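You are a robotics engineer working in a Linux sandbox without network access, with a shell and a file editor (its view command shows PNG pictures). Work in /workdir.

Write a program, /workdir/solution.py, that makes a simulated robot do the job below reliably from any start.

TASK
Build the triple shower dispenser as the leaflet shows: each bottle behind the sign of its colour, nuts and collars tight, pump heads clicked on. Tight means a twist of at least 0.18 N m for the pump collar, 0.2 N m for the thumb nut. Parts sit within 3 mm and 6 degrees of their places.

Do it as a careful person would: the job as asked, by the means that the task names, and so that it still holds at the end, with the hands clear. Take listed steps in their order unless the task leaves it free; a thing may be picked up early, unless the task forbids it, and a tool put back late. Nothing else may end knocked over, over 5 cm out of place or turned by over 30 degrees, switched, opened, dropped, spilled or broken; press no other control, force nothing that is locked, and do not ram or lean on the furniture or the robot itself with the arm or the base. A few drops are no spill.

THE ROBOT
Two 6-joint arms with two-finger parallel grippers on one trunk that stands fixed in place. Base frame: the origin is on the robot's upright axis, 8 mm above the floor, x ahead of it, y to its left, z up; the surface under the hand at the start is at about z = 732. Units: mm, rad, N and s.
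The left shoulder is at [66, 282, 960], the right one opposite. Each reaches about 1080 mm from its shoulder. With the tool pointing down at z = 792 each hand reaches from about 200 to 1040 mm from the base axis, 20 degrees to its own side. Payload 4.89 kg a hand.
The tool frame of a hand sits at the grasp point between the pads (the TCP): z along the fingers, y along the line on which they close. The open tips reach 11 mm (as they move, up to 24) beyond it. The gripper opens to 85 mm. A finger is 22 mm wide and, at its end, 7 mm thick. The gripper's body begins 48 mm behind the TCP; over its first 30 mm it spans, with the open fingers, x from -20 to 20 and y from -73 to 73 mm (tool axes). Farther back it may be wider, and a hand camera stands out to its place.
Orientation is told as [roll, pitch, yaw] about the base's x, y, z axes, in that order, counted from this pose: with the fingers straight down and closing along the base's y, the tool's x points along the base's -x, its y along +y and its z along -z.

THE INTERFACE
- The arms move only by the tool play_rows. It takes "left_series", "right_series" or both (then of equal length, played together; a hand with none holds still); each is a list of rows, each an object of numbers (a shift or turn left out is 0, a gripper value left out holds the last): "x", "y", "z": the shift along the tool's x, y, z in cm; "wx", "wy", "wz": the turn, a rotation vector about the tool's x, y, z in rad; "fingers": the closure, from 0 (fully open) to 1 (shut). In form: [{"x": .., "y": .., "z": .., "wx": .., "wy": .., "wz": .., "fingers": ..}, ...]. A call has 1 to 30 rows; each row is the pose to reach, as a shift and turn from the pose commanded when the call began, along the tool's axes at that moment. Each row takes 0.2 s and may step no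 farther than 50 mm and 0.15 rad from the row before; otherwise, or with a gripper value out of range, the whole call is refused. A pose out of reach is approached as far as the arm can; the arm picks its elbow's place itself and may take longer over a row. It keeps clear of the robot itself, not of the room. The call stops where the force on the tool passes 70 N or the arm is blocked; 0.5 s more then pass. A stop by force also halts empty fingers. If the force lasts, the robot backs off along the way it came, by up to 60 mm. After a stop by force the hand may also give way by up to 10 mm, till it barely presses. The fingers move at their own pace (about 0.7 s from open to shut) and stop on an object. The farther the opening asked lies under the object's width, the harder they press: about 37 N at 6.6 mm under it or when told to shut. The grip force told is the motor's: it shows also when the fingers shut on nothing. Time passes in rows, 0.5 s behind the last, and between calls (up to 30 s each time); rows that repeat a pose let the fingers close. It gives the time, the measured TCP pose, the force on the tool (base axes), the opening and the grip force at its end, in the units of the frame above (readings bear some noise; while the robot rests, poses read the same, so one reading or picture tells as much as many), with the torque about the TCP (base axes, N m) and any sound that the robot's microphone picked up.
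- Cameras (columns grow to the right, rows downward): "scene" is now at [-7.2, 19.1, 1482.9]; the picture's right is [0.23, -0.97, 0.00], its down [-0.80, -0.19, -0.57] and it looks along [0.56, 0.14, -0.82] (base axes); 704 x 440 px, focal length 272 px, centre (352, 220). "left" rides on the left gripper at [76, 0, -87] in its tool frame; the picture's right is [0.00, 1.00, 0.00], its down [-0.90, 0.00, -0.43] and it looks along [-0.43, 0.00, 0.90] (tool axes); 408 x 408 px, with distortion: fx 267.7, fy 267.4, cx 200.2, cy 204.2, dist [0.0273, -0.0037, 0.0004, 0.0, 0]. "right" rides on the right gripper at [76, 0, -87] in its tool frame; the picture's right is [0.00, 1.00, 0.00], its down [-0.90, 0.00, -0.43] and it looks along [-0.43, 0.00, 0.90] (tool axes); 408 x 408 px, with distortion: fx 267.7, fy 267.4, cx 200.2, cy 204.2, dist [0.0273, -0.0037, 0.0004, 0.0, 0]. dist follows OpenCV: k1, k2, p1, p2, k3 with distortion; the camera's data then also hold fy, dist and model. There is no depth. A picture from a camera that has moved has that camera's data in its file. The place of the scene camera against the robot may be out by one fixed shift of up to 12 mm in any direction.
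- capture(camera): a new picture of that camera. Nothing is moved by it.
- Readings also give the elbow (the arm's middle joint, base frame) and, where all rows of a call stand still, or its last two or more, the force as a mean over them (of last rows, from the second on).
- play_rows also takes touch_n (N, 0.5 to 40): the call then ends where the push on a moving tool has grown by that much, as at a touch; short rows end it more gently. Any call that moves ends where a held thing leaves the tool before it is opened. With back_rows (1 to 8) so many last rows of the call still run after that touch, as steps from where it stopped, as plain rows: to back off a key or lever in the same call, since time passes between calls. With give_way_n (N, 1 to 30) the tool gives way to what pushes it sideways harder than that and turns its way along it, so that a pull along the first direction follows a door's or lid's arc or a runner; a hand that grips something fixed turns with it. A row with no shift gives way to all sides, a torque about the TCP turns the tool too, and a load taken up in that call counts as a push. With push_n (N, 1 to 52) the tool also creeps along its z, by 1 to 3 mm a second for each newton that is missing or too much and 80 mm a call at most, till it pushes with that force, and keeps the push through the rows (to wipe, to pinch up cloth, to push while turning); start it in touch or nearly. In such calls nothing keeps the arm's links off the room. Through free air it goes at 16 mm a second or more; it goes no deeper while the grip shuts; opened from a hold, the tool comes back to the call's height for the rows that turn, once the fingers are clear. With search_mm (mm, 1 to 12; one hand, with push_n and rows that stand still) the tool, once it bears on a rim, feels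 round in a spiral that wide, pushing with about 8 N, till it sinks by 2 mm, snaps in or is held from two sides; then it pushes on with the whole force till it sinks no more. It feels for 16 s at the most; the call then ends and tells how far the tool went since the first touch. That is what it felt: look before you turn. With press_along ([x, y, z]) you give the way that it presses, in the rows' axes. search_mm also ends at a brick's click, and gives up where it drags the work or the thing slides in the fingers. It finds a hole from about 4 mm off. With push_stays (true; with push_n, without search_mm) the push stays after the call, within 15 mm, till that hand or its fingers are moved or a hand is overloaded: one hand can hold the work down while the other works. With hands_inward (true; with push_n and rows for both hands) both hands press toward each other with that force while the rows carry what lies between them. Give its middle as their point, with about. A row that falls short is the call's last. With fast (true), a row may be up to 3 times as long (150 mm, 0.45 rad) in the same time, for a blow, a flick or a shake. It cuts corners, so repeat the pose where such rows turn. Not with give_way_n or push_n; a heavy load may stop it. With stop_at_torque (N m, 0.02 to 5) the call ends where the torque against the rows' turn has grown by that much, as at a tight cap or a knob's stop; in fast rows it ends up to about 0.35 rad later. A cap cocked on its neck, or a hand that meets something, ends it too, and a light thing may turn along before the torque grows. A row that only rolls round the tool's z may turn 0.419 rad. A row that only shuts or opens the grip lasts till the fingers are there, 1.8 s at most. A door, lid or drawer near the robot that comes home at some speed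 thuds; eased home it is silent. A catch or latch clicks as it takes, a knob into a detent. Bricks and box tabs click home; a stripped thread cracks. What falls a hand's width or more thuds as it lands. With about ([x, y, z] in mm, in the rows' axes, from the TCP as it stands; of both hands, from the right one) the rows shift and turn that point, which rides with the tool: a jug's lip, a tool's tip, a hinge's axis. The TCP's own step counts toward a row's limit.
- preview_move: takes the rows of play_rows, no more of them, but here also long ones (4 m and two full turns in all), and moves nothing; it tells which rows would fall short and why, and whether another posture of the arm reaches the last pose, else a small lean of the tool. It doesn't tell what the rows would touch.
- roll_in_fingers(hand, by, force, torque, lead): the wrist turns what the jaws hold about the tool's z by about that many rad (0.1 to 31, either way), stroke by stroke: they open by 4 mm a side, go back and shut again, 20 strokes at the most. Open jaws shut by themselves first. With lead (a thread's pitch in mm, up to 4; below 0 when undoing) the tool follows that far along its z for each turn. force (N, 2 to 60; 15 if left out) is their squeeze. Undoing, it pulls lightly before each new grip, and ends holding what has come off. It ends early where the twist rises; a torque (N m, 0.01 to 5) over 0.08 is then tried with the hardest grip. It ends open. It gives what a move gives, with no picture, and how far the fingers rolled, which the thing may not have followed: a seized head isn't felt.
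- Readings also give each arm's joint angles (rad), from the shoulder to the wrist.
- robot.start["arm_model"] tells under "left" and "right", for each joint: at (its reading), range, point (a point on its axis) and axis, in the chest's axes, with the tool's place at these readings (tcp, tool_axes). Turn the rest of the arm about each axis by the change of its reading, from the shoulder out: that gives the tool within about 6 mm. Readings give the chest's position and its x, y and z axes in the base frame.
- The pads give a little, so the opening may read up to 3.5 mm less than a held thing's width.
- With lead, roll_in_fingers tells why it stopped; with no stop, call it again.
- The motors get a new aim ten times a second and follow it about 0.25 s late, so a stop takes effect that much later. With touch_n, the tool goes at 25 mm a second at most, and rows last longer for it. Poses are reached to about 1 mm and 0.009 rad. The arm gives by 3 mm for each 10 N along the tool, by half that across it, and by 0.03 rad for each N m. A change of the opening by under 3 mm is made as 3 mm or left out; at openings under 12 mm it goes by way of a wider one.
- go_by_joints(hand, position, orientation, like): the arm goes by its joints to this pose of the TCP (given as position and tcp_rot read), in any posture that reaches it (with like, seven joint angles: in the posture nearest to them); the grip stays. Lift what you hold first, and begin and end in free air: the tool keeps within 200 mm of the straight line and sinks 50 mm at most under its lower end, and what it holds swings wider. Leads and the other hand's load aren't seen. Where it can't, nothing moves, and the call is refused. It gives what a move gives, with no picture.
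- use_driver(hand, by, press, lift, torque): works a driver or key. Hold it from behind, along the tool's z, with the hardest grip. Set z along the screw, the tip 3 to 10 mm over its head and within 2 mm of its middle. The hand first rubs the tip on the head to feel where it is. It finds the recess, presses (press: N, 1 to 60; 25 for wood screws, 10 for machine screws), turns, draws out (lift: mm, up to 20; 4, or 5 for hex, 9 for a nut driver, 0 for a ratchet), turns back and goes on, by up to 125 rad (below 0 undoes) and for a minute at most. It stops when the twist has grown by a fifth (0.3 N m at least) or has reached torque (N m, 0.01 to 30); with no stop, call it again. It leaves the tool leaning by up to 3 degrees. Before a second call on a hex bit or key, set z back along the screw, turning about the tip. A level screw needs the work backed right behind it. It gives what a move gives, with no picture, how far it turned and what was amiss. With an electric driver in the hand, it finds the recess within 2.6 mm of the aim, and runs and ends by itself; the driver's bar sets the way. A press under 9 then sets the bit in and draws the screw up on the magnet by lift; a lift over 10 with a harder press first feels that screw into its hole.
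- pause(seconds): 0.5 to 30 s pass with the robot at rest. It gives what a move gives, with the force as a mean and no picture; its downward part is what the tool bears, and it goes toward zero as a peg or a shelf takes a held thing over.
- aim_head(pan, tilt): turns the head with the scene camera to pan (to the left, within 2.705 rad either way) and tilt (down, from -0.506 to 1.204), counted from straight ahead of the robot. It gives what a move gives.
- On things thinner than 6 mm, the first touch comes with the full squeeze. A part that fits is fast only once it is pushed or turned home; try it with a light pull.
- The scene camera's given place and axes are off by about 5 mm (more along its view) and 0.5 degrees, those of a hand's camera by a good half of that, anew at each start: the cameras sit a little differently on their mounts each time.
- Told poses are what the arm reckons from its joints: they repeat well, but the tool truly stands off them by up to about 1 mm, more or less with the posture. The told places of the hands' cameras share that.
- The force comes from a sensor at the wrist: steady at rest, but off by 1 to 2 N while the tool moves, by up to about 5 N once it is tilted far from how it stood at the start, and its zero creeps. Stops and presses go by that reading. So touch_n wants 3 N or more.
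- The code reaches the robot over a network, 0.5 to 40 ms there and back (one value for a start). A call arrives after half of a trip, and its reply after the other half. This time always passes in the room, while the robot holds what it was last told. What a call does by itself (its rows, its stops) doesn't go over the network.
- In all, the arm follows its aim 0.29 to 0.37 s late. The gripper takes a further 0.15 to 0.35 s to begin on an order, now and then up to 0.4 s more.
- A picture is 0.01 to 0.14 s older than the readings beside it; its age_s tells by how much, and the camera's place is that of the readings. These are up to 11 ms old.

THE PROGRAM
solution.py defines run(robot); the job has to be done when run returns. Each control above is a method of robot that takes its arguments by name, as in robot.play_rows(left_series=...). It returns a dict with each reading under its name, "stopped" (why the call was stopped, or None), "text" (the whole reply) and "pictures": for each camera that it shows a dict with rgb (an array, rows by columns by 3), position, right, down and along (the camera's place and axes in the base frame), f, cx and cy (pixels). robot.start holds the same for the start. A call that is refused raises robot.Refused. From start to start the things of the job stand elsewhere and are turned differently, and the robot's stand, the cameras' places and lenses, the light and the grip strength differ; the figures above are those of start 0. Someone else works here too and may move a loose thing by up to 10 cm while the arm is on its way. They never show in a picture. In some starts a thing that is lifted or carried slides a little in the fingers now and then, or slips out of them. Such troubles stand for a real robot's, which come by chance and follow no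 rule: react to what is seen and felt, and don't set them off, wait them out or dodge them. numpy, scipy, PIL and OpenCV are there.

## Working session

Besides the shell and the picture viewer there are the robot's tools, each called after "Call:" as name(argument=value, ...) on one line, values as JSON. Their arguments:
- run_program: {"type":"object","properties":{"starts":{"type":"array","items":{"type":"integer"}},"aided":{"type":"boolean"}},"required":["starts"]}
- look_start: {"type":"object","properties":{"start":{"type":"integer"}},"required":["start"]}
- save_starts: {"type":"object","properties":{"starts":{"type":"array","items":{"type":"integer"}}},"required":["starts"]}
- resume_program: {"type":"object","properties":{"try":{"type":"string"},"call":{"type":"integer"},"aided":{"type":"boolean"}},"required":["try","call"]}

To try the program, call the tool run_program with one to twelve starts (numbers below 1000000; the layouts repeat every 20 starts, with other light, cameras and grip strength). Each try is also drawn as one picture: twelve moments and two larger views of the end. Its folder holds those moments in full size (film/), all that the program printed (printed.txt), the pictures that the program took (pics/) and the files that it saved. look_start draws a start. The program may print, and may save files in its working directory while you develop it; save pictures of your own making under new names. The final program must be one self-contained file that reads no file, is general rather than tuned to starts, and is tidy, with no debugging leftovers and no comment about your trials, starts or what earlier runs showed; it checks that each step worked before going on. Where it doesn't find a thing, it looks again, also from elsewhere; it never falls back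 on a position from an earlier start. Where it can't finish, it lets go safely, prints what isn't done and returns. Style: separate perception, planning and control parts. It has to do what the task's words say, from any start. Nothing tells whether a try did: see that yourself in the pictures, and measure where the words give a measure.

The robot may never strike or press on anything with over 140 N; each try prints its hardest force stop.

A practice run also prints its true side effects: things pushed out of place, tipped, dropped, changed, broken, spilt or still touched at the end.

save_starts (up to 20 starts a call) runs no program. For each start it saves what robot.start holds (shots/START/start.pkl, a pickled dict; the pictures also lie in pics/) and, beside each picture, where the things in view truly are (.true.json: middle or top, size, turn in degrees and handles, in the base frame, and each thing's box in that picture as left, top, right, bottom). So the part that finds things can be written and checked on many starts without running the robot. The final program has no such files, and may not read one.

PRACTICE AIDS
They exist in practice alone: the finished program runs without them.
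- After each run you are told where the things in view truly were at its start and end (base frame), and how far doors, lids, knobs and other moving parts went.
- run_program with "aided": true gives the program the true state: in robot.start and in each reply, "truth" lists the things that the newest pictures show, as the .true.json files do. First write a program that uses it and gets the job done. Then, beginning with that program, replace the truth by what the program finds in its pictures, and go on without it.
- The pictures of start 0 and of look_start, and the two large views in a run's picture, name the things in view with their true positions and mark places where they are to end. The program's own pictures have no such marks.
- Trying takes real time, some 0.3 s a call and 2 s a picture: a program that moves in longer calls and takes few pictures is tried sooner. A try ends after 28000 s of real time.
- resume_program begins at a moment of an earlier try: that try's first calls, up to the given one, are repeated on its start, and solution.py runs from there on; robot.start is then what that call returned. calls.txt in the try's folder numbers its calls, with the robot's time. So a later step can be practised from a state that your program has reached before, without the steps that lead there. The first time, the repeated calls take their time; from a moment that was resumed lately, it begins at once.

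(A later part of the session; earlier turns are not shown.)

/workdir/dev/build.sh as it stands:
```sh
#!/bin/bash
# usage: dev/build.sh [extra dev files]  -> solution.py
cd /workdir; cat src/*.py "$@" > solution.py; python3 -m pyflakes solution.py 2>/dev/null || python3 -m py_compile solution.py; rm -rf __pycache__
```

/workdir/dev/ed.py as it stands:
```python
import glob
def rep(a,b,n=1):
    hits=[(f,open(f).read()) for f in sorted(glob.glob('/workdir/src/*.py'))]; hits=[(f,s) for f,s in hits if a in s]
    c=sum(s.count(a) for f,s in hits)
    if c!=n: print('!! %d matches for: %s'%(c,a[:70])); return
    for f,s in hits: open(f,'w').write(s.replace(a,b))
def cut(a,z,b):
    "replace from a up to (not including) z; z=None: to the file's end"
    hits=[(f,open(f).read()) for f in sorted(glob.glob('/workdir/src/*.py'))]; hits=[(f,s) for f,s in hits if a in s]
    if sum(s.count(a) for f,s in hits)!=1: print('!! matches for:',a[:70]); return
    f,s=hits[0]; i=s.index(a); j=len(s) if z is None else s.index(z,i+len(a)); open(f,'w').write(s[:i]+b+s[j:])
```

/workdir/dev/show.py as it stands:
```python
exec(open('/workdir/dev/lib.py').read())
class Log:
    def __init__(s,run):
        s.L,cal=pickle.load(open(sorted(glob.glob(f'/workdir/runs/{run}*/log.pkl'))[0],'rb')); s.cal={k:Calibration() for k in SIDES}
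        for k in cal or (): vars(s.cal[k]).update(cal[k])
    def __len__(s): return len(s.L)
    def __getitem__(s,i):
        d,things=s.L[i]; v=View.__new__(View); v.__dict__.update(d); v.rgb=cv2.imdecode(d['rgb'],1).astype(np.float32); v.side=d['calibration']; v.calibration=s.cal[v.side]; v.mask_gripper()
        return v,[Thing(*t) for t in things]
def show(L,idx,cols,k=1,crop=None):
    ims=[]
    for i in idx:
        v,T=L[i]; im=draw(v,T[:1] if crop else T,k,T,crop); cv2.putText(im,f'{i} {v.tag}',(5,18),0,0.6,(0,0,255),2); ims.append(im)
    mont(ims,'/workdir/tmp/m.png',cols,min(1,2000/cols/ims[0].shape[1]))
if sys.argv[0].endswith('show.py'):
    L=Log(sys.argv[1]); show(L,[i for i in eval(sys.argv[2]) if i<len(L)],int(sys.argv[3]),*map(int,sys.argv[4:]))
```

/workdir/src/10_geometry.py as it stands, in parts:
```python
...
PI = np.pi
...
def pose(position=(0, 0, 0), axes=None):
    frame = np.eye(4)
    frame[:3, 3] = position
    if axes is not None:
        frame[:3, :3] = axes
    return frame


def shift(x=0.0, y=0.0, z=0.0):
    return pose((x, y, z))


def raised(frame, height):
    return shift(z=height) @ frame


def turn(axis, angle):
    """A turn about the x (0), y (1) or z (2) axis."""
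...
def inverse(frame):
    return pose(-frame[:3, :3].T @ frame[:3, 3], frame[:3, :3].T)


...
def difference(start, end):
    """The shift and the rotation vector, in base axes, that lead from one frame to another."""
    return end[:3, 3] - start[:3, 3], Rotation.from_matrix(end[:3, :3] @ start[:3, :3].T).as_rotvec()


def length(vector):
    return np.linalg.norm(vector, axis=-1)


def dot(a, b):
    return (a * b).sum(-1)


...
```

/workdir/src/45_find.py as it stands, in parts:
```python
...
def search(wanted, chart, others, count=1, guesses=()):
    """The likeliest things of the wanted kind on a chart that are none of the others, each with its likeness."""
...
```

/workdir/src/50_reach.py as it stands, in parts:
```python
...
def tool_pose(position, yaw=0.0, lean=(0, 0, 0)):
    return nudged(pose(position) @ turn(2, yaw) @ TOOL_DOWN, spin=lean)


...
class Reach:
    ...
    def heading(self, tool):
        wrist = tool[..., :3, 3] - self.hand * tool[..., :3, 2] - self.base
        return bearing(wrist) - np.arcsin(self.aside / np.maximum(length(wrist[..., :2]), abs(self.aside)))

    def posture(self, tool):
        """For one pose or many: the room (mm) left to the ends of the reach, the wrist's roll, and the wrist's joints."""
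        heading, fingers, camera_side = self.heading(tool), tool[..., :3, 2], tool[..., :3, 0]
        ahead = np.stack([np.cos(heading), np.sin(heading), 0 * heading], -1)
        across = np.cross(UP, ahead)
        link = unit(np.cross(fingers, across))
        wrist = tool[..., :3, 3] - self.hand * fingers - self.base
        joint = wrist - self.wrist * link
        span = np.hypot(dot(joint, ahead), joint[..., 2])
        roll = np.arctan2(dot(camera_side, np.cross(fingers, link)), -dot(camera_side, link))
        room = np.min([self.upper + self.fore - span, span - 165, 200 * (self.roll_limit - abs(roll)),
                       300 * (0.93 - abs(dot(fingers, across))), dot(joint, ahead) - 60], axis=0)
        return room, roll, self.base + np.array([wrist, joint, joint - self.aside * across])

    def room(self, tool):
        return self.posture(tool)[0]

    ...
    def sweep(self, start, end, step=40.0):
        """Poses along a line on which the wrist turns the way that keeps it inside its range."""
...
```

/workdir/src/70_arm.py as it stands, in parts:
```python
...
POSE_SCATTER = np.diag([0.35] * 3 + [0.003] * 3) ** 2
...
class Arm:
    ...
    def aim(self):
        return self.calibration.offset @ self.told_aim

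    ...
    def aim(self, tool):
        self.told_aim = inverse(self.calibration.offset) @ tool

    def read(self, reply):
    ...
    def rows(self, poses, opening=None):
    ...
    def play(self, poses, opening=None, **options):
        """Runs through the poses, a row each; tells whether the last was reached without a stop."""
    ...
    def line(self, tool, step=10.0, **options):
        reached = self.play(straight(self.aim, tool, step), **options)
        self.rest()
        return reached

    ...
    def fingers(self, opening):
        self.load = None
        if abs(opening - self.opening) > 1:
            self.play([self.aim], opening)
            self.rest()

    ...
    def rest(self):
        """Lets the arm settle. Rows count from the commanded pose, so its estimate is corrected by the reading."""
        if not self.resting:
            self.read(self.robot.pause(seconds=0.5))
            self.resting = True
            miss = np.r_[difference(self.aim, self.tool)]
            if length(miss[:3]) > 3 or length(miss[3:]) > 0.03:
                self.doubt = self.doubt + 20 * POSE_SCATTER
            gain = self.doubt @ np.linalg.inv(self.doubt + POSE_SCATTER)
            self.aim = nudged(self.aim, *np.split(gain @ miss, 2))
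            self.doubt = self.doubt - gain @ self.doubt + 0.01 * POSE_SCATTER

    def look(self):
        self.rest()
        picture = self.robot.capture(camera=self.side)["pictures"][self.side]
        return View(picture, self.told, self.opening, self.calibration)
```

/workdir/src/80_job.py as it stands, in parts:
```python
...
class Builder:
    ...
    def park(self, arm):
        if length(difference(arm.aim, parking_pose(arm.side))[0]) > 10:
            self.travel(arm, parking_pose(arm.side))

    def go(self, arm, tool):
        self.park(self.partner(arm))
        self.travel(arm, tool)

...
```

Call:
run_program(starts=[0,1,3], aided=true)

```text
start 0: the program ran to its end; ended at 255 s after 127 calls; force stops 0; side effects: none; picture: runs/016_start0/film.png
truly, at the start (base frame, mm): dispenser stand middle [545.0, 126.0, 792.0], turned 162.0 degrees; drip tray middle [338.0, 440.0, 742.0], turned -88.0 degrees; square bottle middle [610.0, 404.0, 789.0], turned -111.0 degrees; shampoo sign middle [481.0, 322.0, 752.0], turned -69.0 degrees; pump insert middle [594.0, -42.0, 805.0], turned -105.0 degrees; square bottle middle [580.0, 483.0, 789.0], turned -97.0 degrees; conditioner sign middle [434.0, 444.0, 752.0], turned -69.0 degrees; pump insert middle [581.0, -93.0, 805.0], turned -105.0 degrees; square bottle middle [606.0, 275.0, 789.0], turned -100.0 degrees; body wash sign middle [458.0, 383.0, 752.0], turned -69.0 degrees; pump insert middle [567.0, -145.0, 805.0], turned -105.0 degrees; locking bar middle [320.0, 138.0, 750.0], turned -97.0 degrees; pump collar middle [395.0, -4.0, 740.0], turned 82.0 degrees; pump head middle [410.0, -170.0, 754.0], turned -104.0 degrees; pump collar middle [492.0, -81.0, 740.0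], turned 50.0 degrees; pump head middle [397.0, -226.0, 754.0], turned -104.0 degrees
truly, at the end (base frame, mm): dispenser stand middle [545.0, 126.0, 792.0], turned 162.0 degrees; drip tray middle [338.0, 440.0, 742.0], turned -88.0 degrees; square bottle middle [610.0, 404.0, 789.0], turned -111.0 degrees; shampoo sign middle [481.0, 322.0, 752.0], turned -69.0 degrees; pump insert middle [594.0, -42.0, 805.0], turned -105.0 degrees; square bottle middle [580.0, 483.0, 789.0], turned -97.0 degrees; conditioner sign middle [434.0, 444.0, 752.0], turned -69.0 degrees; pump insert middle [581.0, -93.0, 805.0], turned -105.0 degrees; square bottle middle [606.0, 275.0, 789.0], turned -100.0 degrees; body wash sign middle [458.0, 383.0, 752.0], turned -69.0 degrees; pump insert middle [567.0, -145.0, 805.0], turned -105.0 degrees; locking bar middle [320.0, 138.0, 750.0], turned -97.0 degrees; pump collar middle [395.0, -4.0, 740.0], turned 82.0 degrees; pump collar middle [492.0, -81.0, 740.0], turned 50.0 degrees; pump collar middle [602.0, -261.0, 740.0], turned -39.0 degrees; thumb nut middle [410.0, -52.0, 740.0], turned 77.0 degrees
tray: the right arm fell short
tray: the right arm fell short
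tray: the right arm fell short
tray: the right arm fell short
tray: the right arm fell short
tray: the right arm fell short
tray: the right arm fell short
Stopped, as the tray could not be fitted. Not done: tray, blue sign, yellow sign, green sign, blue bottle, yellow bottle, green bottle, bar, left nut, right nut, left insert, middle insert, right insert, left collar, middle collar, right collar, left head, middle head, right head.
The hands are not parked, as the right arm fell short.
.reach,st.to_base([0,0,90]),330,yaw,0.6)); D.focus=None; arm.look()
    ~~~~^^^^^^^^^^^^^^^^^^^^^^^^^^^^^^^^^^^^^^^^^^^^^^^^^^^^^^^^^^^^^^^^^^^
  File "solution.py", line 1328, in go
    self.park(self.partner(arm))
    ~~~~~~~~~^^^^^^^^^^^^^^^^^^^
  File "solution.py", line 1325, in park
    self.travel(arm, parking_pose(arm.side))
    ~~~~~~~~~~~^^^^^^^^^^^^^^^^^^^^^^^^^^^^^
  File "solution.py", line 1623, in g
    try: r=f(*a,**k)
           ~^^^^^^^^
  File "solution.py", line 1321, in travel
    raise Trouble(f"the {arm.side} arm fell short")
<run_path>.Trouble: the right arm fell short

start 1: the program ran to its end; ended at 270 s after 136 calls; force stops 0; side effects: none; picture: runs/016_start1/film.png
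truly, at the start (base frame, mm): dispenser stand middle [487.0, 96.0, 810.0], turned 173.0 degrees; drip tray middle [292.0, 391.0, 759.0], turned 101.0 degrees; square bottle middle [618.0, 271.0, 807.0], turned -109.0 degrees; shampoo sign middle [417.0, 290.0, 769.0], turned -93.0 degrees; pump insert middle [572.0, -155.0, 824.0], turned -106.0 degrees; square bottle middle [617.0, 432.0, 807.0], turned -76.0 degrees; conditioner sign middle [424.0, 424.0, 769.0], turned -93.0 degrees; pump insert middle [557.0, -207.0, 824.0], turned -106.0 degrees; square bottle middle [515.0, 273.0, 807.0], turned -92.0 degrees; body wash sign middle [420.0, 357.0, 769.0], turned -93.0 degrees; pump insert middle [541.0, -259.0, 824.0], turned -106.0 degrees; locking bar middle [281.0, 23.0, 766.0], turned -96.0 degrees; pump collar middle [475.0, -52.0, 757.0], turned -100.0 degrees; pump head middle [362.0, -221.0, 771.0], turned -100.0 degrees; pump collar middle [465.0, -192.0, 757.0], turned 96.0 degrees; pump head middle [352.0, -275.0, 771.0], turned -100.0 degrees
truly, at the end (base frame, mm): dispenser stand middle [487.0, 96.0, 810.0], turned 173.0 degrees; drip tray middle [292.0, 391.0, 759.0], turned 101.0 degrees; square bottle middle [618.0, 271.0, 807.0], turned -109.0 degrees; shampoo sign middle [417.0, 290.0, 769.0], turned -93.0 degrees; pump insert middle [572.0, -155.0, 824.0], turned -106.0 degrees; square bottle middle [617.0, 432.0, 807.0], turned -76.0 degrees; conditioner sign middle [424.0, 424.0, 769.0], turned -93.0 degrees; pump insert middle [557.0, -207.0, 824.0], turned -106.0 degrees; square bottle middle [515.0, 273.0, 807.0], turned -92.0 degrees; body wash sign middle [420.0, 357.0, 769.0], turned -93.0 degrees; pump insert middle [541.0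, -259.0, 824.0], turned -106.0 degrees; locking bar middle [281.0, 23.0, 766.0], turned -96.0 degrees; pump collar middle [475.0, -52.0, 757.0], turned -100.0 degrees; pump head middle [362.0, -221.0, 771.0], turned -100.0 degrees; pump collar middle [465.0, -192.0, 757.0], turned 96.0 degrees; pump head middle [352.0, -275.0, 771.0], turned -100.0 degrees
tray: the right arm fell short
tray: the right arm fell short
tray: the right arm fell short
tray: the right arm fell short
tray: the right arm fell short
tray: the right arm fell short
tray: the right arm fell short
Stopped, as the tray could not be fitted. Not done: tray, blue sign, yellow sign, green sign, blue bottle, yellow bottle, green bottle, bar, left nut, right nut, left insert, middle insert, right insert, left collar, middle collar, right collar, left head, middle head, right head.
The hands are not parked, as the right arm fell short.

start 3: the program ran to its end; ended at 1478 s after 766 calls; force stops 0; side effects: none; picture: runs/016_start3/film.png
truly, at the start (base frame, mm): dispenser stand middle [552.0, 89.0, 799.0], turned -79.0 degrees; drip tray middle [487.0, 350.0, 750.0], turned -86.0 degrees; square bottle middle [615.0, 410.0, 796.0], turned 109.0 degrees; shampoo sign middle [361.0, 325.0, 760.0], turned -114.0 degrees; pump insert middle [663.0, -145.0, 812.0], turned -88.0 degrees; square bottle middle [668.0, 505.0, 796.0], turned -95.0 degrees; conditioner sign middle [413.0, 442.0, 760.0], turned -114.0 degrees; pump insert middle [665.0, -196.0, 812.0], turned -88.0 degrees; square bottle middle [599.0, 320.0, 796.0], turned -73.0 degrees; body wash sign middle [387.0, 384.0, 760.0], turned -114.0 degrees; pump insert middle [666.0, -248.0, 812.0], turned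 -88.0 degrees; locking bar middle [351.0, 140.0, 757.0], turned -82.0 degrees; pump collar middle [585.0, -149.0, 749.0], turned 78.0 degrees; pump head middle [420.0, -131.0, 762.0], turned -91.0 degrees; pump collar middle [565.0, -220.0, 749.0], turned -83.0 degrees; pump head middle [419.0, -188.0, 762.0], turned -91.0 degrees
truly, at the end (base frame, mm): dispenser stand middle [552.0, 90.0, 799.0], turned -79.0 degrees; drip tray middle [528.0, 85.0, 760.0], turned 101.0 degrees; square bottle middle [572.0, 156.0, 806.0], turned 101.0 degrees; shampoo sign middle [483.0, 139.0, 763.0], turned -79.0 degrees; pump insert middle [596.0, 34.0, 830.0], turned -77.0 degrees; square bottle middle [583.0, 95.0, 806.0], turned -169.0 degrees; conditioner sign middle [495.0, 79.0, 763.0], turned -79.0 degrees; pump insert middle [583.0, 96.0, 830.0], turned 82.0 degrees; square bottle middle [596.0, 34.0, 806.0], turned -79.0 degrees; body wash sign middle [507.0, 18.0, 763.0], turned -79.0 degrees; pump insert middle [572.0, 157.0, 830.0], turned -143.0 degrees; locking bar middle [583.0, 95.0, 840.0], turned -79.0 degrees; pump collar middle [588.0, -80.0, 749.0], turned -74.0 degrees; pump head middle [420.0, -131.0, 762.0], turned -91.0 degrees; pump collar middle [565.0, -220.0, 749.0], turned -83.0 degrees; pump head middle [419.0, -188.0, 762.0], turned -91.0 degrees
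green bottle: the green bottle slipped out of the fingers
left insert: the stand is not where it was
middle insert: the stand is not where it was
left collar: the collar slipped out of the fingers
left collar: no grasp takes the collar to its place
left collar: no grasp takes the collar to its place
left collar: no grasp takes the collar to its place
left collar: no grasp takes the collar to its place
left collar: no grasp takes the collar to its place
left collar: no grasp takes the collar to its place
Stopped, as the left collar could not be fitted. Not done: left collar, middle collar, right collar, left head, middle head, right head.
```

```bash
cd /workdir; head -8 runs/016_start0/trace.txt; tail -5 runs/016_start0/calls.txt | cut -c1-300; cut -c1-150 runs/016_start3/trace.txt | tr -s ' ' | head -150
```

```text
== tray view 18 call 67 t 95 real 82
  pick right at [338.2 448.3   0. ] up 0 cost 1.25 tilt 0 lift 30 
  !! the right arm fell short in travel [view 18 call 72]
  !! the right arm fell short in travel [view 18 call 74]
    search tray [('0.75', array([337.4, 439.5,  -1.2]), 0)]
  pick right at [337.4 439.5  -1.2] up 0 cost 1.25 tilt 0 lift 30 
  !! the right arm fell short in travel [view 21 call 90]
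  !! the right arm fell short in travel [view 21 call 92]
123 251.4 s pause
124 252.2 s play_rows
125 253.2 s pause
126 254.1 s play_rows
127 255.1 s pause
== tray view 18 call 67 t 96 real 83
 pick left at [488.1 349.9 0. ] up 0 cost 1.25 tilt 0 lift 30 
 sight [-0.1 -0.3 -0.5] [0. 0. 0.] like 0.88 0.88
 held 2.9/2.6
 hold 0.77 [-0.8 -0.1 0.2] [ 0. 0.3 -0.1] 
 hold 0.94 [-0.1 -0.2 -0.5] [-0. 0. -0.] 
 stand 0.66 [ 0. -0.5 0.3] [ 0. 0. -0.1]
 lower True [ 0.4 0.1 -0.8] [-0.1 0.1 0. ] [0.3 0.1 1.1]
 stand 0.68 [ 0. 0.1 -0.1] [0. 0. 0.1]
 verify 0.93 [ 0.3 0.2 -0.6] [ 0.2 -1.2 -0.1]
== blue sign view 24 call 101 t 165 real 124
 search blue sign [('0.90', array([362.2, 325.6, 4. ]), 0)]
 pick left at [362.2 325.6 4. ] up 0 cost 0.0 tilt 0 lift 30 
 sight [ 0.1 -0.3 0. ] [0. 0. 0.] like 0.82 0.89
 held 3.5/3.7
 hold 0.82 [-0.8 -0.1 -0.6] [-0.2 0.4 -0.3] 
 hold 0.84 [-0.3 -0. 0.2] [-0.1 -1.1 -0.6] 
 stand 0.71 [-0.1 0.2 0.3] [0. 0. 0.]
 lower True [ 0.3 -0.4 -1.8] [-0.1 -0. 0.1] [ 0. -0.1 0. ]
 stand 0.67 [-0. 0.1 -0.2] [0. 0. 0.]
 verify 0.95 [ 0.2 -0.5 -1.1] [0. 0.1 0.2]
== yellow sign view 33 call 144 t 226 real 167
 search yellow sign [('0.87', array([413.4, 442.1, 4.6]), 0)]
 pick left at [413.4 442.1 4.6] up 0 cost 0.0 tilt 0 lift 30 
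 sight [0.3 0.1 0. ] [0. 0. 0.2] like 0.86 0.91
 held 3.5/3.7
 hold 0.78 [-1.2 0. 0.3] [ 0.1 0.9 -0.2] 
 hold 0.85 [ 0.1 0. -0.5] [ 0. -1.1 -0.3] 
 stand 0.71 [-0.1 -0. 0.1] [0. 0. 0.]
 lower True [-0.2 -0. -1.1] [ 0. -0.1 -0.1] [0. 0.1 0.5]
 stand 0.63 [ 0.3 -0.1 0. ] [ 0. 0. -0.2]
 verify 0.95 [-0.5 -0.1 -0.7] [-0.1 0.3 0.1]
== green sign view 42 call 187 t 289 real 210
 search green sign [('0.88', array([387.8, 383.7, 3.7]), 0)]
 pick left at [387.8 383.7 3.7] up 0 cost 0.0 tilt 0 lift 30 
 sight [0.3 0.1 0.4] [0. 0. 0.2] like 0.84 0.90
 held 3.5/3.7
 hold 0.81 [-0.5 0. -1.1] [ 0. 0.8 -0.5] 
 hold 0.85 [-0.2 -0. 0.2] [-0.1 -0.9 0.1] 
 stand 0.71 [-0.3 0.3 -0.1] [0. 0. 0.1]
 lower True [ 0.4 -0.2 -1.5] [-0.1 -0. -0.1] [0.5 0.1 0.6]
 stand 0.64 [ 0.3 -0.1 0.2] [ 0. 0. -0.1]
 verify 0.94 [ 0.3 0.2 -1.2] [-0.1 -0.1 0. ]
== blue bottle view 51 call 230 t 351 real 254
 pick left at [615.1 410.6 -0.8] up 0 cost 0.0 tilt 0 lift 30 
 sight [ 0.4 -0.6 0.6] [ 0. 0. -0.3] like 0.92 0.90
 held 23.2/23.1
 hold 0.95 [0.4 0.2 0. ] [ 0. -0.2 -0. ] 
 hold 0.95 [ 0.8 0.1 -0.4] [-0.1 -0.1 0.1] 
 stand 0.71 [ 0.1 -0.2 -0.6] [0. 0. 0.1]
 lower True [-0.2 0.1 -0.1] [ 0. 0.1 -0.2] [ 0.1 -0.1 0.3]
 stand 0.74 [-0.1 0. -0.2] [ 0. 0. -0.]
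 verify 0.87 [-0.2 0.1 0.1] [-0.2 -0. 0.3]
== yellow bottle view 57 call 264 t 397 real 287
 pick left at [667.8 505.5 -0.9] up 0 cost 0.0 tilt 0 lift 30 
 sight [ 0.6 -0.5 0. ] [ 0. 0. -0.8] like 0.60 0.66
 held 22.3/23.1
 hold 0.95 [ 0.7 0. -1.1] [-0.1 -0.2 -0.3] 
 hold 0.92 [ 0.5 0.3 -1.2] [-0. -0. -0.5] 
 stand 0.61 [-0.1 0. 0.2] [ 0. 0. -0.1]
 lower True [ 0. -0.5 -0.9] [-0.1 0. -0.1] [0.6 0.2 0.2]
 stand 0.70 [-0. 0.1 0.2] [0. 0. 0.]
 verify 0.73 [-0.3 -0.1 0.3] [ 0. -0.1 0.3]
== green bottle view 63 call 298 t 444 real 322
 pick left at [599.6 320.3 -1.1] up 0 cost 0.0 tilt 0 lift 30 
 sight [ 0.5 -0.7 0.9] [ 0. 0. -0.9] like 0.84 0.86
 ~ stopped in row 6 (left hand): the held thing left the tool; the commanded pose is now the measured one | heard open 0.0 [599.6 319.8 882.6] [ 0
 !! the green bottle slipped out of the fingers in pick [view 65 call 313]
 search green bottle [('0.85', array([594.7, 333.5, -0.6]), 0)]
 pick left at [594.7 333.5 -0.6] up 0 cost 0.0 tilt 0 lift 30 
 sight [-0. -0.2 0.5] [ 0. 0. -0.1] like 0.87 0.87
 held 22.3/23.1
 hold 0.91 [ 0.1 0.1 -0. ] [ 0.1 -0.1 -0.3] 
 hold 0.88 [ 0.7 0. -0.9] [ 0. -0.3 0.5] 
 stand 0.67 [ 0.1 -0.2 -0.4] [ 0. 0. -0.]
 lower True [ 0.5 -0.3 -0.1] [-0. -0.1 -0.1] [0.4 0.6 0.5]
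 stand 0.69 [-0.4 0.1 0.2] [0. 0. 0.1]
 verify 0.81 [ 0.6 -1. 0.2] [-0.3 -0.1 0.8]
== bar view 74 call 362 t 534 real 380
 pick left at [351.7 140.3 12.6] up 0 cost 0.0 tilt 0 lift 30 
 sight [ 0.2 -0.1 0.5] [0. 0. 0.] like 0.89 0.82
 held 41.2/40.7
 hold 0.80 [-0.3 -0.1 0.1] [-0. 0.1 0.1] 
 hold 0.73 [-0.4 0.1 0.9] [-0.2 0.1 -0.1] 
 stand 0.70 [-0.2 -0.7 -1.5] [ 0. 0. -0.1]
 lower True [0.3 0.2 1.8] [ 0.1 -0.1 0.1] [0.4 0.3 1.1]
 stand 0.62 [0.4 0.3 1. ] [0. 0. 0.1]
 verify 0.79 [ 0.1 -0.4 0.7] [ 0.3 -0.5 -0. ]
== left nut view 80 call 396 t 581 real 413
 pick left at [418.2 -67.8 -1.2] up 0 cost 0.0 tilt 0 lift 30 
 sight [-0.2 -0.7 1.3] [0. 0. 0.] like 0.89 0.92
 held 24.1/24.4
 hold 0.89 [-0.1 0.3 0.4] [ 0.1 -0.6 -0. ] 
 hold 0.89 [-0.3 0. 0.3] [-0. -0.5 -0. ] 
 stand 0.70 [0.4 0.7 0.7] [ 0. 0. -0.2]
 lower False [ 0.2 -0.3 13.5] [ 0. 0.1 -0.1] [ 0.6 0.4 -0.4]
 ~ stopped in row 8 (left hand): it sank and bears again, or is held from two sides; the commanded pose is now the measured | heard open 23.5 [562
 push (8,) {'search_mm': 3} [-0.2 0.3 -7.8] [-0.2 -0.7 0.5] [0.5 0. 1.5] stopped in row 8 (left hand): it sank and bears again, or is held from
 roll 31 18.5 7 [-0.7 -0.7 -3.1] [ 1.1 -1. -161.1]
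 ~ the twist at the wrist rose to the torque asked for | heard open 36.0 [561.9 207.7 872.8] [0.3 0.3 0.8]
 roll 31 13.387 7 [-0.9 -0.1 -0.6] [ -0.7 -0.7 174.4]
 stand 0.66 [-0. 0.2 0.2] [0. 0. 0.]
 verify 0.87 [-0.1 0.1 -0.4] [ 0.1 -0.1 -0. ]
== right nut view 86 call 433 t 763 real 609
 pick right at [313.3 -73.5 -1.4] up 0 cost 0.0 tilt 0 lift 30 
 sight [-0.2 -0.2 0.9] [0. 0. 0.] like 0.87 0.88
 held 23.5/24.4
 hold 0.89 [ 0. 0.1 -0.7] [0.1 0.3 0. ] 
 hold 0.80 [-0. 0.2 -0.1] [0.1 0.5 0. ] 
 stand 0.68 [ 0.1 -0.5 0.1] [ 0. 0. -0.2]
 lower True [ 0.1 -0.1 5.3] [-0.3 -0.1 0.1] [-0.3 0.2 -2.5]
 roll 31 18.326 7 [-0.5 -0.4 -3.1] [ -0.9 -0.4 -150.9]
 roll 31 15.708 6 [ 0.3 0. -3.2] [-0.5 0.9 -0.6]
 ~ the twist at the wrist rose to the torque asked for | heard open 35.7 [606.4 -16.7 871.6] [-0.6 -0.2 0. ]
 roll 31 0.489 2 [0.2 0.1 0.1] [ 0.8 0.3 -160.9]
 stand 0.67 [-0.5 0.3 0.1] [ 0. 0. -0.]
 verify 0.87 [ 0. -0.4 -0.7] [ 0.2 -0.2 -0. ]
== left insert view 92 call 474 t 969 real 838
 pick right at [ 666.6 -248.2 8. ] up 0 cost 0.0 tilt 0 lift 110 
 sight [-0. -0.3 0. ] [ 0. 0. -0.] like 0.81 0.82
 held 13.9/14.3
 hold 0.62 [-0.8 0.2 1.8] [ 0. -0.2 -0. ] 
 hold 0.58 [-0.1 0.2 0.3] [-0.1 0.2 -0. ] 
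 !! the stand is not where it was in track_stand [view 96 call 494]
 hold 0.54 [-2.1 -0. 2.8] [-0.3 1.4 -0. ] 
 lower True [ 0.4 0.1 -0.1] [-0. 0. 0.1] [-0.5 -0.1 0.7]
 ~ | heard thud open 24.4 [511. 330.3 863.9] [-0.9 0.5 0.9]
 search insert [('0.82', array([476.3, 316.6, 2.1]), 84)]
 pick left at [476.3 316.6 2.1] up 84 cost 1.25 tilt 30 lift 30 
 sight [0.2 0.1 0. ] [ 0. 0. -0.1] like 0.71 0.73
 held 13.6/14.3
 hold 0.54 [-1.5 0.2 2.4] [-0.1 0.2 0.1] 
 hold 0.63 [-3.9 0.1 2.5] [ 0.1 3.1 -0. ] 
 stand 0.64 [ 0.6 0. -0.4] [0. 0. 0.]
 lower True [0. 0.4 1.2] [ 0. 0.1 -0.1] [1. 1.6 1.4]
 stand 0.63 [ 0.1 0.1 -0.3] [0. 0. 0.2]
 verify 0.80 [ 0.6 -0.1 -0. ] [-0.1 -0. -0. ]
== middle insert view 106 call 554 t 1099 real 922
 pick right at [ 664.7 -196.8 8. ] up 0 cost 0.0 tilt 0 lift 110 
 sight [0.1 0.1 0. ] [ 0. 0. -0.] like 0.81 0.81
 held 13.9/14.3
 hold 0.64 [-0.4 0.1 1.2] [-0. -0.3 0. ] 
 hold 0.71 [-1.4 -0.2 2.2] [-0.2 1.2 -0. ] 
 !! the stand is not where it was in track_stand [view 110 call 576]
 hold 0.57 [-1.7 -0.1 2.6] [-0.3 0.9 0. ] 
 lower True [ 0.4 -0.1 -0.4] [0. 0. 0.] [-0.2 -0.4 0.7]
 search insert [('0.81', array([520.7, 363.2, 1.2]), 84)]
 pick left at [520.7 363.2 1.2] up 84 cost 2.5 tilt 30 lift 30 
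 sight [ 0.3 -0.5 0.3] [-0. -0. -0.] like 0.66 0.70
 held 13.6/14.3
```

```bash
cd /workdir && cut -c1-170 runs/016_start3/trace.txt | tr -s ' ' | grep -A9 'left collar' | head -12; python3 dev/show.py 016_start3 '[95,109,58,77,128,129]' 3 2; sed -n 68,76p runs/016_start0/calls.txt
```

```text
== left collar view 126 call 673 t 1299 real 1051
 pick left at [ 585.3 -149. -1.2] up 0 cost 0.0 tilt 0 lift 30 
 sight [-0.1 -0.4 1.1] [0. 0. 0.] like 0.85 0.88
 held 29.9/29.8
 hold 0.86 [ 0.4 0. -0.1] [ 0.1 -1. 0. ] 
 ~ stopped in row 10 (left hand): the held thing left the tool; the commanded pose is now the measured one | heard thud open 0.0 [577.9 5. 964.6] [ 0.4 -0.5 -0.1]
 !! the collar slipped out of the fingers in travel [view 129 call 693]
 search collar [('0.82', array([589.1, -80. , 15.9]), 179)]
 search collar [('0.84', array([588.8, -80.1, 15.5]), 180)]
 search collar [('0.84', array([588.8, -80.1, 15.5]), 180)]
--
 !! the left collar could not be fitted in do [view 147 call 756]
68 124.7 s play_rows
69 125.6 s play_rows
70 126.6 s pause
71 132.9 s play_rows
72 133.9 s pause
73 135.0 s play_rows
74 136.0 s pause
75 141.0 s play_rows
76 142.0 s pause
```

View /workdir/tmp/m.png

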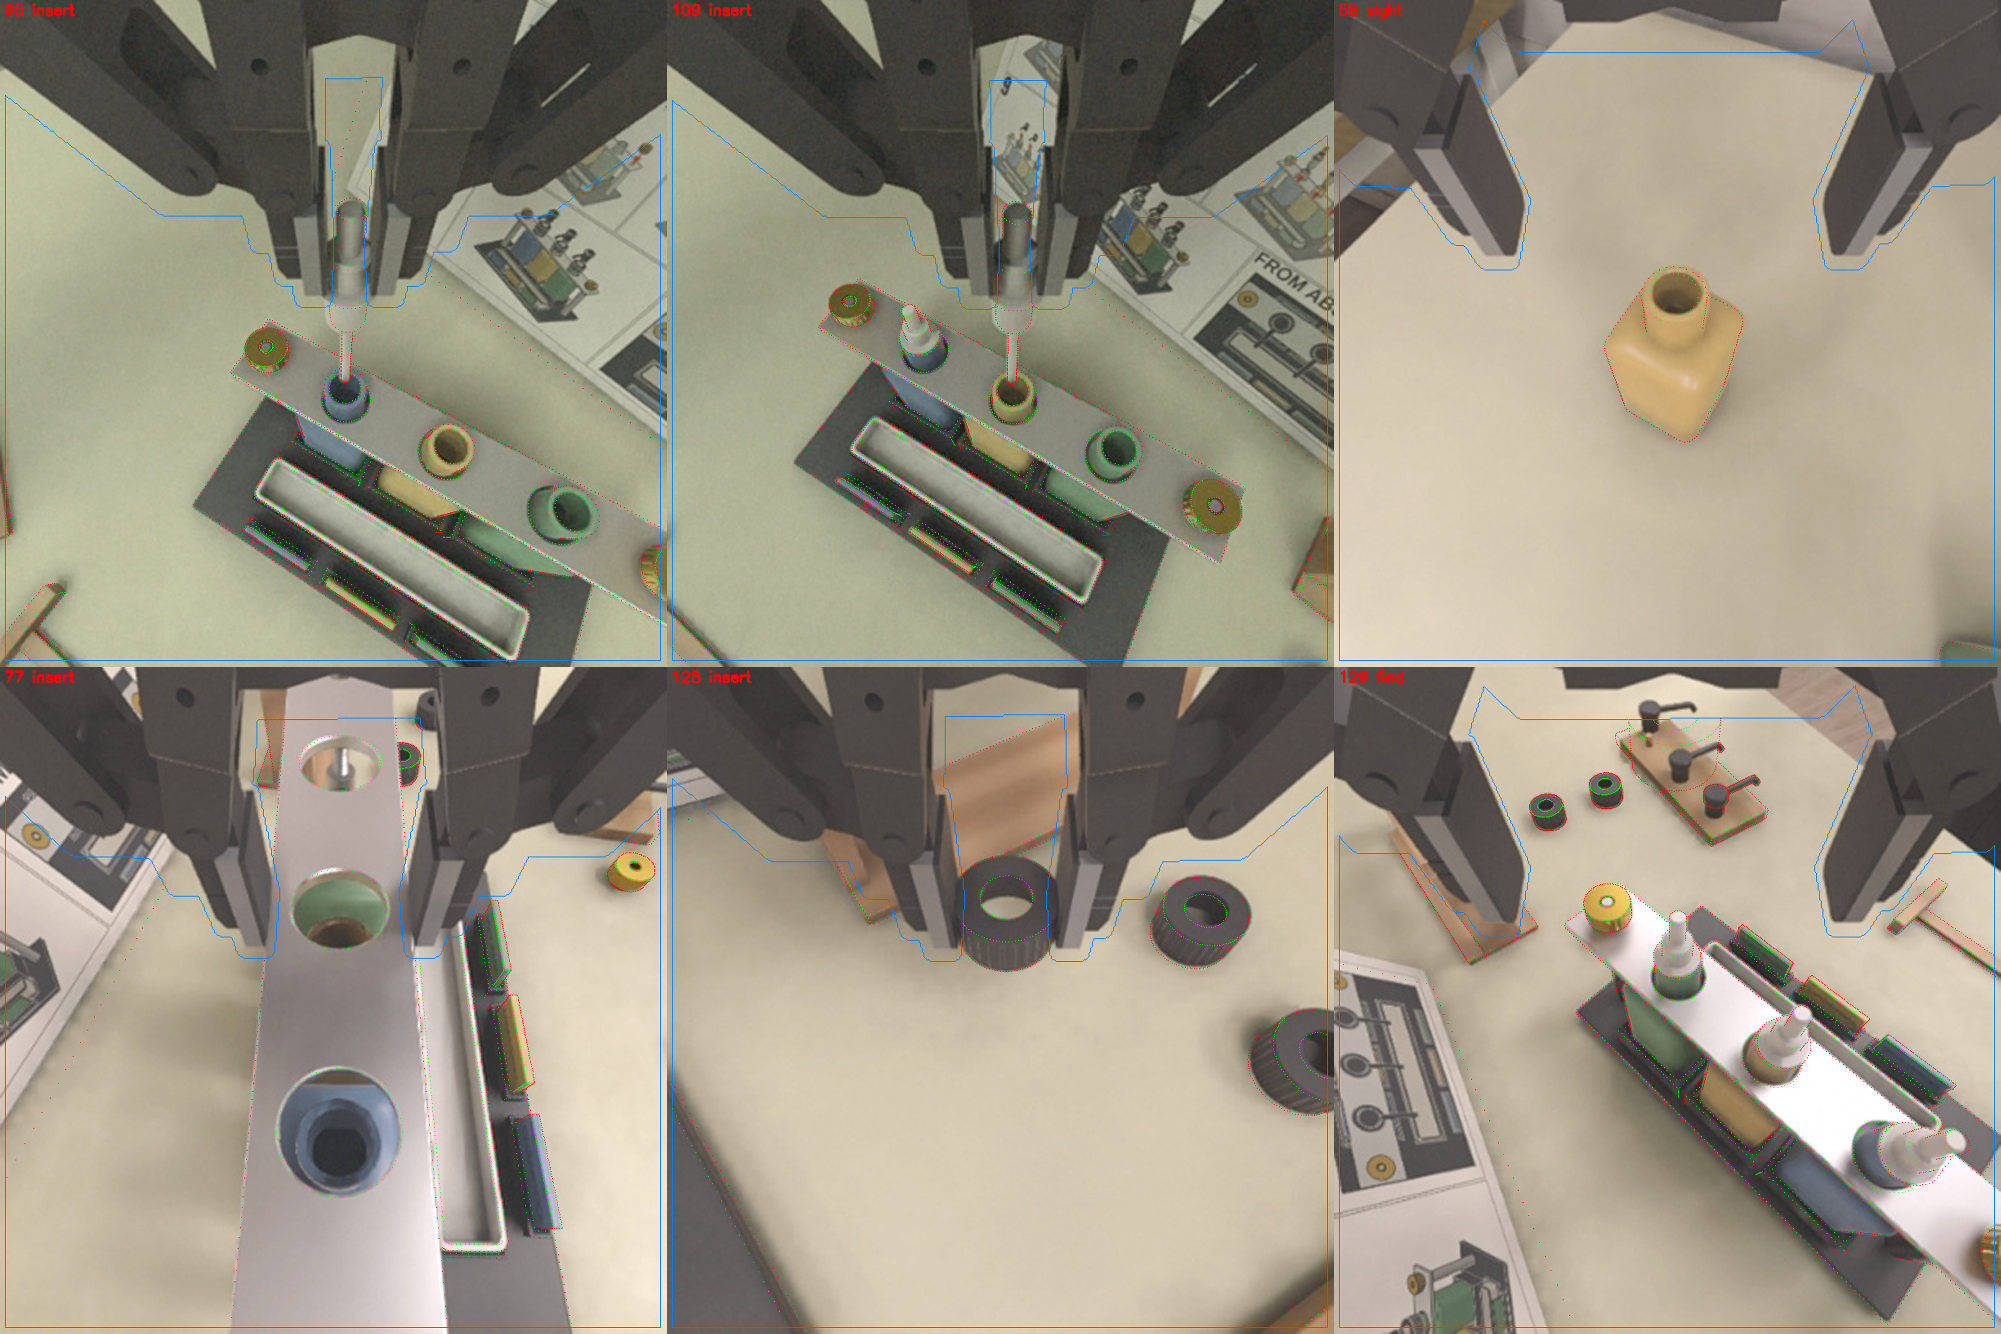

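```bash
cd /workdir
cat > dev/e9.py <<'E'
import pickle
def run(robot):
    b=Builder(robot); out=[]
    for a in b.arms: a.line(raised(a.aim,1130-a.aim[2,3]),40.)
    for a in b.arms:
        g=1 if a.side=='left' else -1
        b.go(a,tool_pose((500,g*250,950)))
        for z in (780,1050):
            print(a.side,z)
            for x in (270,330,400,480,600):
                o=''
                for y in range(660,-480,-60):
                    T=tool_pose((x,g*y,z)); T=tool_pose((x,g*y,z),a.reach.heading(T))
                    r=robot.preview_move(**a.rows([T])); ok='every row is in reach' in r['text']; m=a.reach.room(T)>6
                    o+='.' if ok and m else '+' if ok else 'X' if m else 'x'; out.append((a.side,T,ok,r['text']))
                print(x,o)
    L,R=b.arms
    for a in b.arms: b.park(a)
    P=np.array([450,0,1100.]); G=Rotation.random(20000,random_state=0).as_matrix(); A=np.array([pose(P,g) for g in G])@shift(z=-24); B=A@shift(z=50)@turn(0,PI)@turn(2,PI/2)
    c=np.minimum(np.minimum(L.reach.room(A),R.reach.room(B)),R.reach.room(B@shift(z=-80)))-100*abs(A[:,2,2]); i=c.argmax(); A,B=A[i],B[i]; print(c[i],A[:3,2])
    L.fingers(26); R.fingers(37)
    for a,T in ((L,A),(R,B@shift(z=-80))): a.play(a.reach.sweep(a.aim,T)); a.rest(); print(a.stopped,difference(T,a.tool),a.force)
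    for d in (-30,-10,0,8):
        R.line(B@shift(z=d),4.,touch_n=5); print(d,R.stopped,(inverse(B)@R.tool)[:3,3].round(1),R.force)
    L.look(); R.look(); R.line(B@shift(z=-80))
    pickle.dump(out,open('log.pkl','wb'))
E
dev/build.sh dev/e9.py
```

```text
(no output)
```

Call:
run_program(starts=[0], aided=true)

```text
start 0: the program ran to its end; ended at 57 s after 418 calls; force stops 0; side effects: none; picture: runs/017_start0/film.png
truly, at the start (base frame, mm): dispenser stand middle [545.0, 126.0, 792.0], turned 162.0 degrees; drip tray middle [338.0, 440.0, 742.0], turned -88.0 degrees; square bottle middle [610.0, 404.0, 789.0], turned -111.0 degrees; shampoo sign middle [481.0, 322.0, 752.0], turned -69.0 degrees; pump insert middle [594.0, -42.0, 805.0], turned -105.0 degrees; square bottle middle [580.0, 483.0, 789.0], turned -97.0 degrees; conditioner sign middle [434.0, 444.0, 752.0], turned -69.0 degrees; pump insert middle [581.0, -93.0, 805.0], turned -105.0 degrees; square bottle middle [606.0, 275.0, 789.0], turned -100.0 degrees; body wash sign middle [458.0, 383.0, 752.0], turned -69.0 degrees; pump insert middle [567.0, -145.0, 805.0], turned -105.0 degrees; locking bar middle [320.0, 138.0, 750.0], turned -97.0 degrees; pump collar middle [395.0, -4.0, 740.0], turned 82.0 degrees; pump head middle [410.0, -170.0, 754.0], turned -104.0 degrees; pump collar middle [492.0, -81.0, 740.0], turned 50.0 degrees; pump head middle [397.0, -226.0, 754.0], turned -104.0 degrees
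truly, at the end (base frame, mm): dispenser stand middle [545.0, 126.0, 792.0], turned 162.0 degrees; drip tray middle [338.0, 440.0, 742.0], turned -88.0 degrees; square bottle middle [610.0, 404.0, 789.0], turned -111.0 degrees; shampoo sign middle [481.0, 322.0, 752.0], turned -69.0 degrees; pump insert middle [594.0, -42.0, 805.0], turned -105.0 degrees; square bottle middle [580.0, 483.0, 789.0], turned -97.0 degrees; conditioner sign middle [434.0, 444.0, 752.0], turned -69.0 degrees; pump insert middle [581.0, -93.0, 805.0], turned -105.0 degrees; square bottle middle [606.0, 275.0, 789.0], turned -100.0 degrees; body wash sign middle [458.0, 383.0, 752.0], turned -69.0 degrees; pump insert middle [567.0, -145.0, 805.0], turned -105.0 degrees; locking bar middle [320.0, 138.0, 750.0], turned -97.0 degrees; pump collar middle [395.0, -4.0, 740.0], turned 82.0 degrees; pump head middle [410.0, -170.0, 754.0], turned -104.0 degrees; pump collar middle [492.0, -81.0, 740.0], turned 50.0 degrees; pump head middle [397.0, -226.0, 754.0], turned -104.0 degrees
left 780
270 .+xxxxx+........XXX
330 ...+++............X
400 ...................
480 ..................x
600 .................xx
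left 1050
270 ....+..........XXXx
330 ..................x
400 .................+x
480 .................xx
600 ...............+xxx
right 780
270 .+xxxxx+........XXX
330 ...+++............X
400 ...................
480 ..................x
600 .................xx
right 1050
270 ....+..........XXXx
330 ..................x
400 .................+x
480 .................xx
600 ...............+xxx
107.78069013754666 [-0.15342679 -0.20068875 -0.96756615]
 (array([-0.08224289, -0.01653007,  0.07841251]), array([-0.00091115, -0.00024435, -0.00296147])) [ 0.5 -0.2  0. ]
 (array([ -18.63676056, -228.92699218,   48.06201139]), array([-0.71300684,  0.66674565,  0.10044718])) [ 3.3 -2.4  2.8]
-30  [-167.4  163.6  -82.2] [ 3.3 -2.   2.6]
-10  [-166.   164.2  -83.8] [ 3.5 -1.9  3.1]
0  [-164.6  164.9  -83.8] [ 3.4 -2.1  3.1]
8  [-162.2  165.4  -83.8] [ 3.6 -1.9  2.7]
```

```bash
cd /workdir && cat > tmp/e.py <<'E'
exec(open('/workdir/dev/ed.py').read())
rep('''        room = np.min([self.upper''','''        nearest = np.clip(-dot(self.base[:2], joint[..., :2]) / length(joint[..., :2]) ** 2, 0, 1)
        to_trunk = length(self.base[:2] + nearest[..., None] * joint[..., :2])
        room = np.min([self.upper''')
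rep("dot(joint, ahead) - 60], axis=0)","dot(joint, ahead) - 60, 3 * (to_trunk - 215)], axis=0)")
rep('''            if length(miss[:3]) > 3 or length(miss[3:]) > 0.03:
                self.doubt = self.doubt + 20 * POSE_SCATTER
''','''            if length(miss[:3]) > 3 or length(miss[3:]) > 0.03:
                self.doubt = 1000 * POSE_SCATTER
''')
E
python3 tmp/e.py; cat > dev/e9.py <<'E'
np.set_printoptions(suppress=True,precision=2)
def run(robot):
    b=Builder(robot); L,R=b.arms
    for a in b.arms: a.line(raised(a.aim,1130-a.aim[2,3]),40.)
    for a in b.arms: b.park(a)
    P=np.array([480,0,1100.]); G=Rotation.random(20000,random_state=0).as_matrix(); A=np.array([pose(P,g) for g in G])@shift(z=-24); B=A@shift(z=50)@turn(0,PI)@turn(2,PI/2)
    c=np.minimum(np.minimum(L.reach.room(A),R.reach.room(B)),R.reach.room(B@shift(z=-80)))-1000*(abs(A[:,2,2])>.1); i=c.argmax(); A,B=A[i],B[i]; print(c[i],A[:3,2])
    L.fingers(26); R.fingers(37)
    for a,T in ((L,A),(R,B@shift(z=-80))):
        p=a.reach.sweep(a.aim,T); a.play(p); a.rest(); print(a.reach.room(np.array(p)).min(),a.stopped,difference(T,a.tool),a.force)
    for d in (-30,-10,0,8):
        R.line(B@shift(z=d),4.,touch_n=5); print(d,R.stopped,(inverse(B)@R.tool)[:3,3].round(1),R.force)
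    L.look(); R.look(); r=robot.pause(seconds=.5); print(r['left_joint angles'],r['right_joint angles'],robot.start['arm_model']['left']['range'])
E
dev/build.sh dev/e9.py
```

```text
(no output)
```

Call:
run_program(starts=[0], aided=true)

```text
start 0: the program ran to its end; ended at 47 s after 39 calls; force stops 0; side effects: none; picture: runs/018_start0/film.png
truly, at the start (base frame, mm): dispenser stand middle [545.0, 126.0, 792.0], turned 162.0 degrees; drip tray middle [338.0, 440.0, 742.0], turned -88.0 degrees; square bottle middle [610.0, 404.0, 789.0], turned -111.0 degrees; shampoo sign middle [481.0, 322.0, 752.0], turned -69.0 degrees; pump insert middle [594.0, -42.0, 805.0], turned -105.0 degrees; square bottle middle [580.0, 483.0, 789.0], turned -97.0 degrees; conditioner sign middle [434.0, 444.0, 752.0], turned -69.0 degrees; pump insert middle [581.0, -93.0, 805.0], turned -105.0 degrees; square bottle middle [606.0, 275.0, 789.0], turned -100.0 degrees; body wash sign middle [458.0, 383.0, 752.0], turned -69.0 degrees; pump insert middle [567.0, -145.0, 805.0], turned -105.0 degrees; locking bar middle [320.0, 138.0, 750.0], turned -97.0 degrees; pump collar middle [395.0, -4.0, 740.0], turned 82.0 degrees; pump head middle [410.0, -170.0, 754.0], turned -104.0 degrees; pump collar middle [492.0, -81.0, 740.0], turned 50.0 degrees; pump head middle [397.0, -226.0, 754.0], turned -104.0 degrees
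truly, at the end (base frame, mm): dispenser stand middle [545.0, 126.0, 792.0], turned 162.0 degrees; drip tray middle [338.0, 440.0, 742.0], turned -88.0 degrees; square bottle middle [610.0, 404.0, 789.0], turned -111.0 degrees; shampoo sign middle [481.0, 322.0, 752.0], turned -69.0 degrees; pump insert middle [594.0, -42.0, 805.0], turned -105.0 degrees; pump insert middle [581.0, -93.0, 805.0], turned -105.0 degrees; square bottle middle [606.0, 275.0, 789.0], turned -100.0 degrees; body wash sign middle [458.0, 383.0, 752.0], turned -69.0 degrees; pump insert middle [567.0, -145.0, 805.0], turned -105.0 degrees; locking bar middle [320.0, 138.0, 750.0], turned -97.0 degrees; pump collar middle [395.0, -4.0, 740.0], turned 82.0 degrees; pump head middle [410.0, -170.0, 754.0], turned -104.0 degrees; pump collar middle [492.0, -81.0, 740.0], turned 50.0 degrees; pump head middle [397.0, -226.0, 754.0], turned -104.0 degrees; pump collar middle [602.0, -261.0, 740.0], turned -39.0 degrees; pump head middle [383.0, -281.0, 754.0], turned -104.0 degrees
77.43211948235478 [-0.88 -0.48 -0.09]
77.43211948235489  (array([-0.11, -0.11,  0.19]), array([0., 0., 0.])) [-0.7 -0.7  0.3]
-104.8539439157035  (array([  -3.9 , -366.22,   27.51]), array([ 0.3 ,  1.16, -0.32])) [ 0.7 -1.6  0.8]
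-30  [  19.2 -321.3 -254. ] [ 1.2 -1.2  0.6]
-10  [  19.2 -321.3 -254. ] [ 0.9 -1.5  0.4]
0  [  19.2 -321.3 -254. ] [ 0.8 -1.3  0.6]
8  [  19.2 -321.3 -254. ] [ 1.  -1.3  0.7]
[0.234, 0.785, 0.0, 0.88, 0.215, 0.841, 1.459] [-1.126, -0.922, 0.0, 2.269, 1.302, 0.848, -0.988] [[-2.96706, 2.96706], [-1.65806, 1.95477], [0.0, 0.0], [0.03491, 2.86234], [-1.15192, 4.76475], [-2.96706, 2.96706], [-3.05433, 3.05433]]
```

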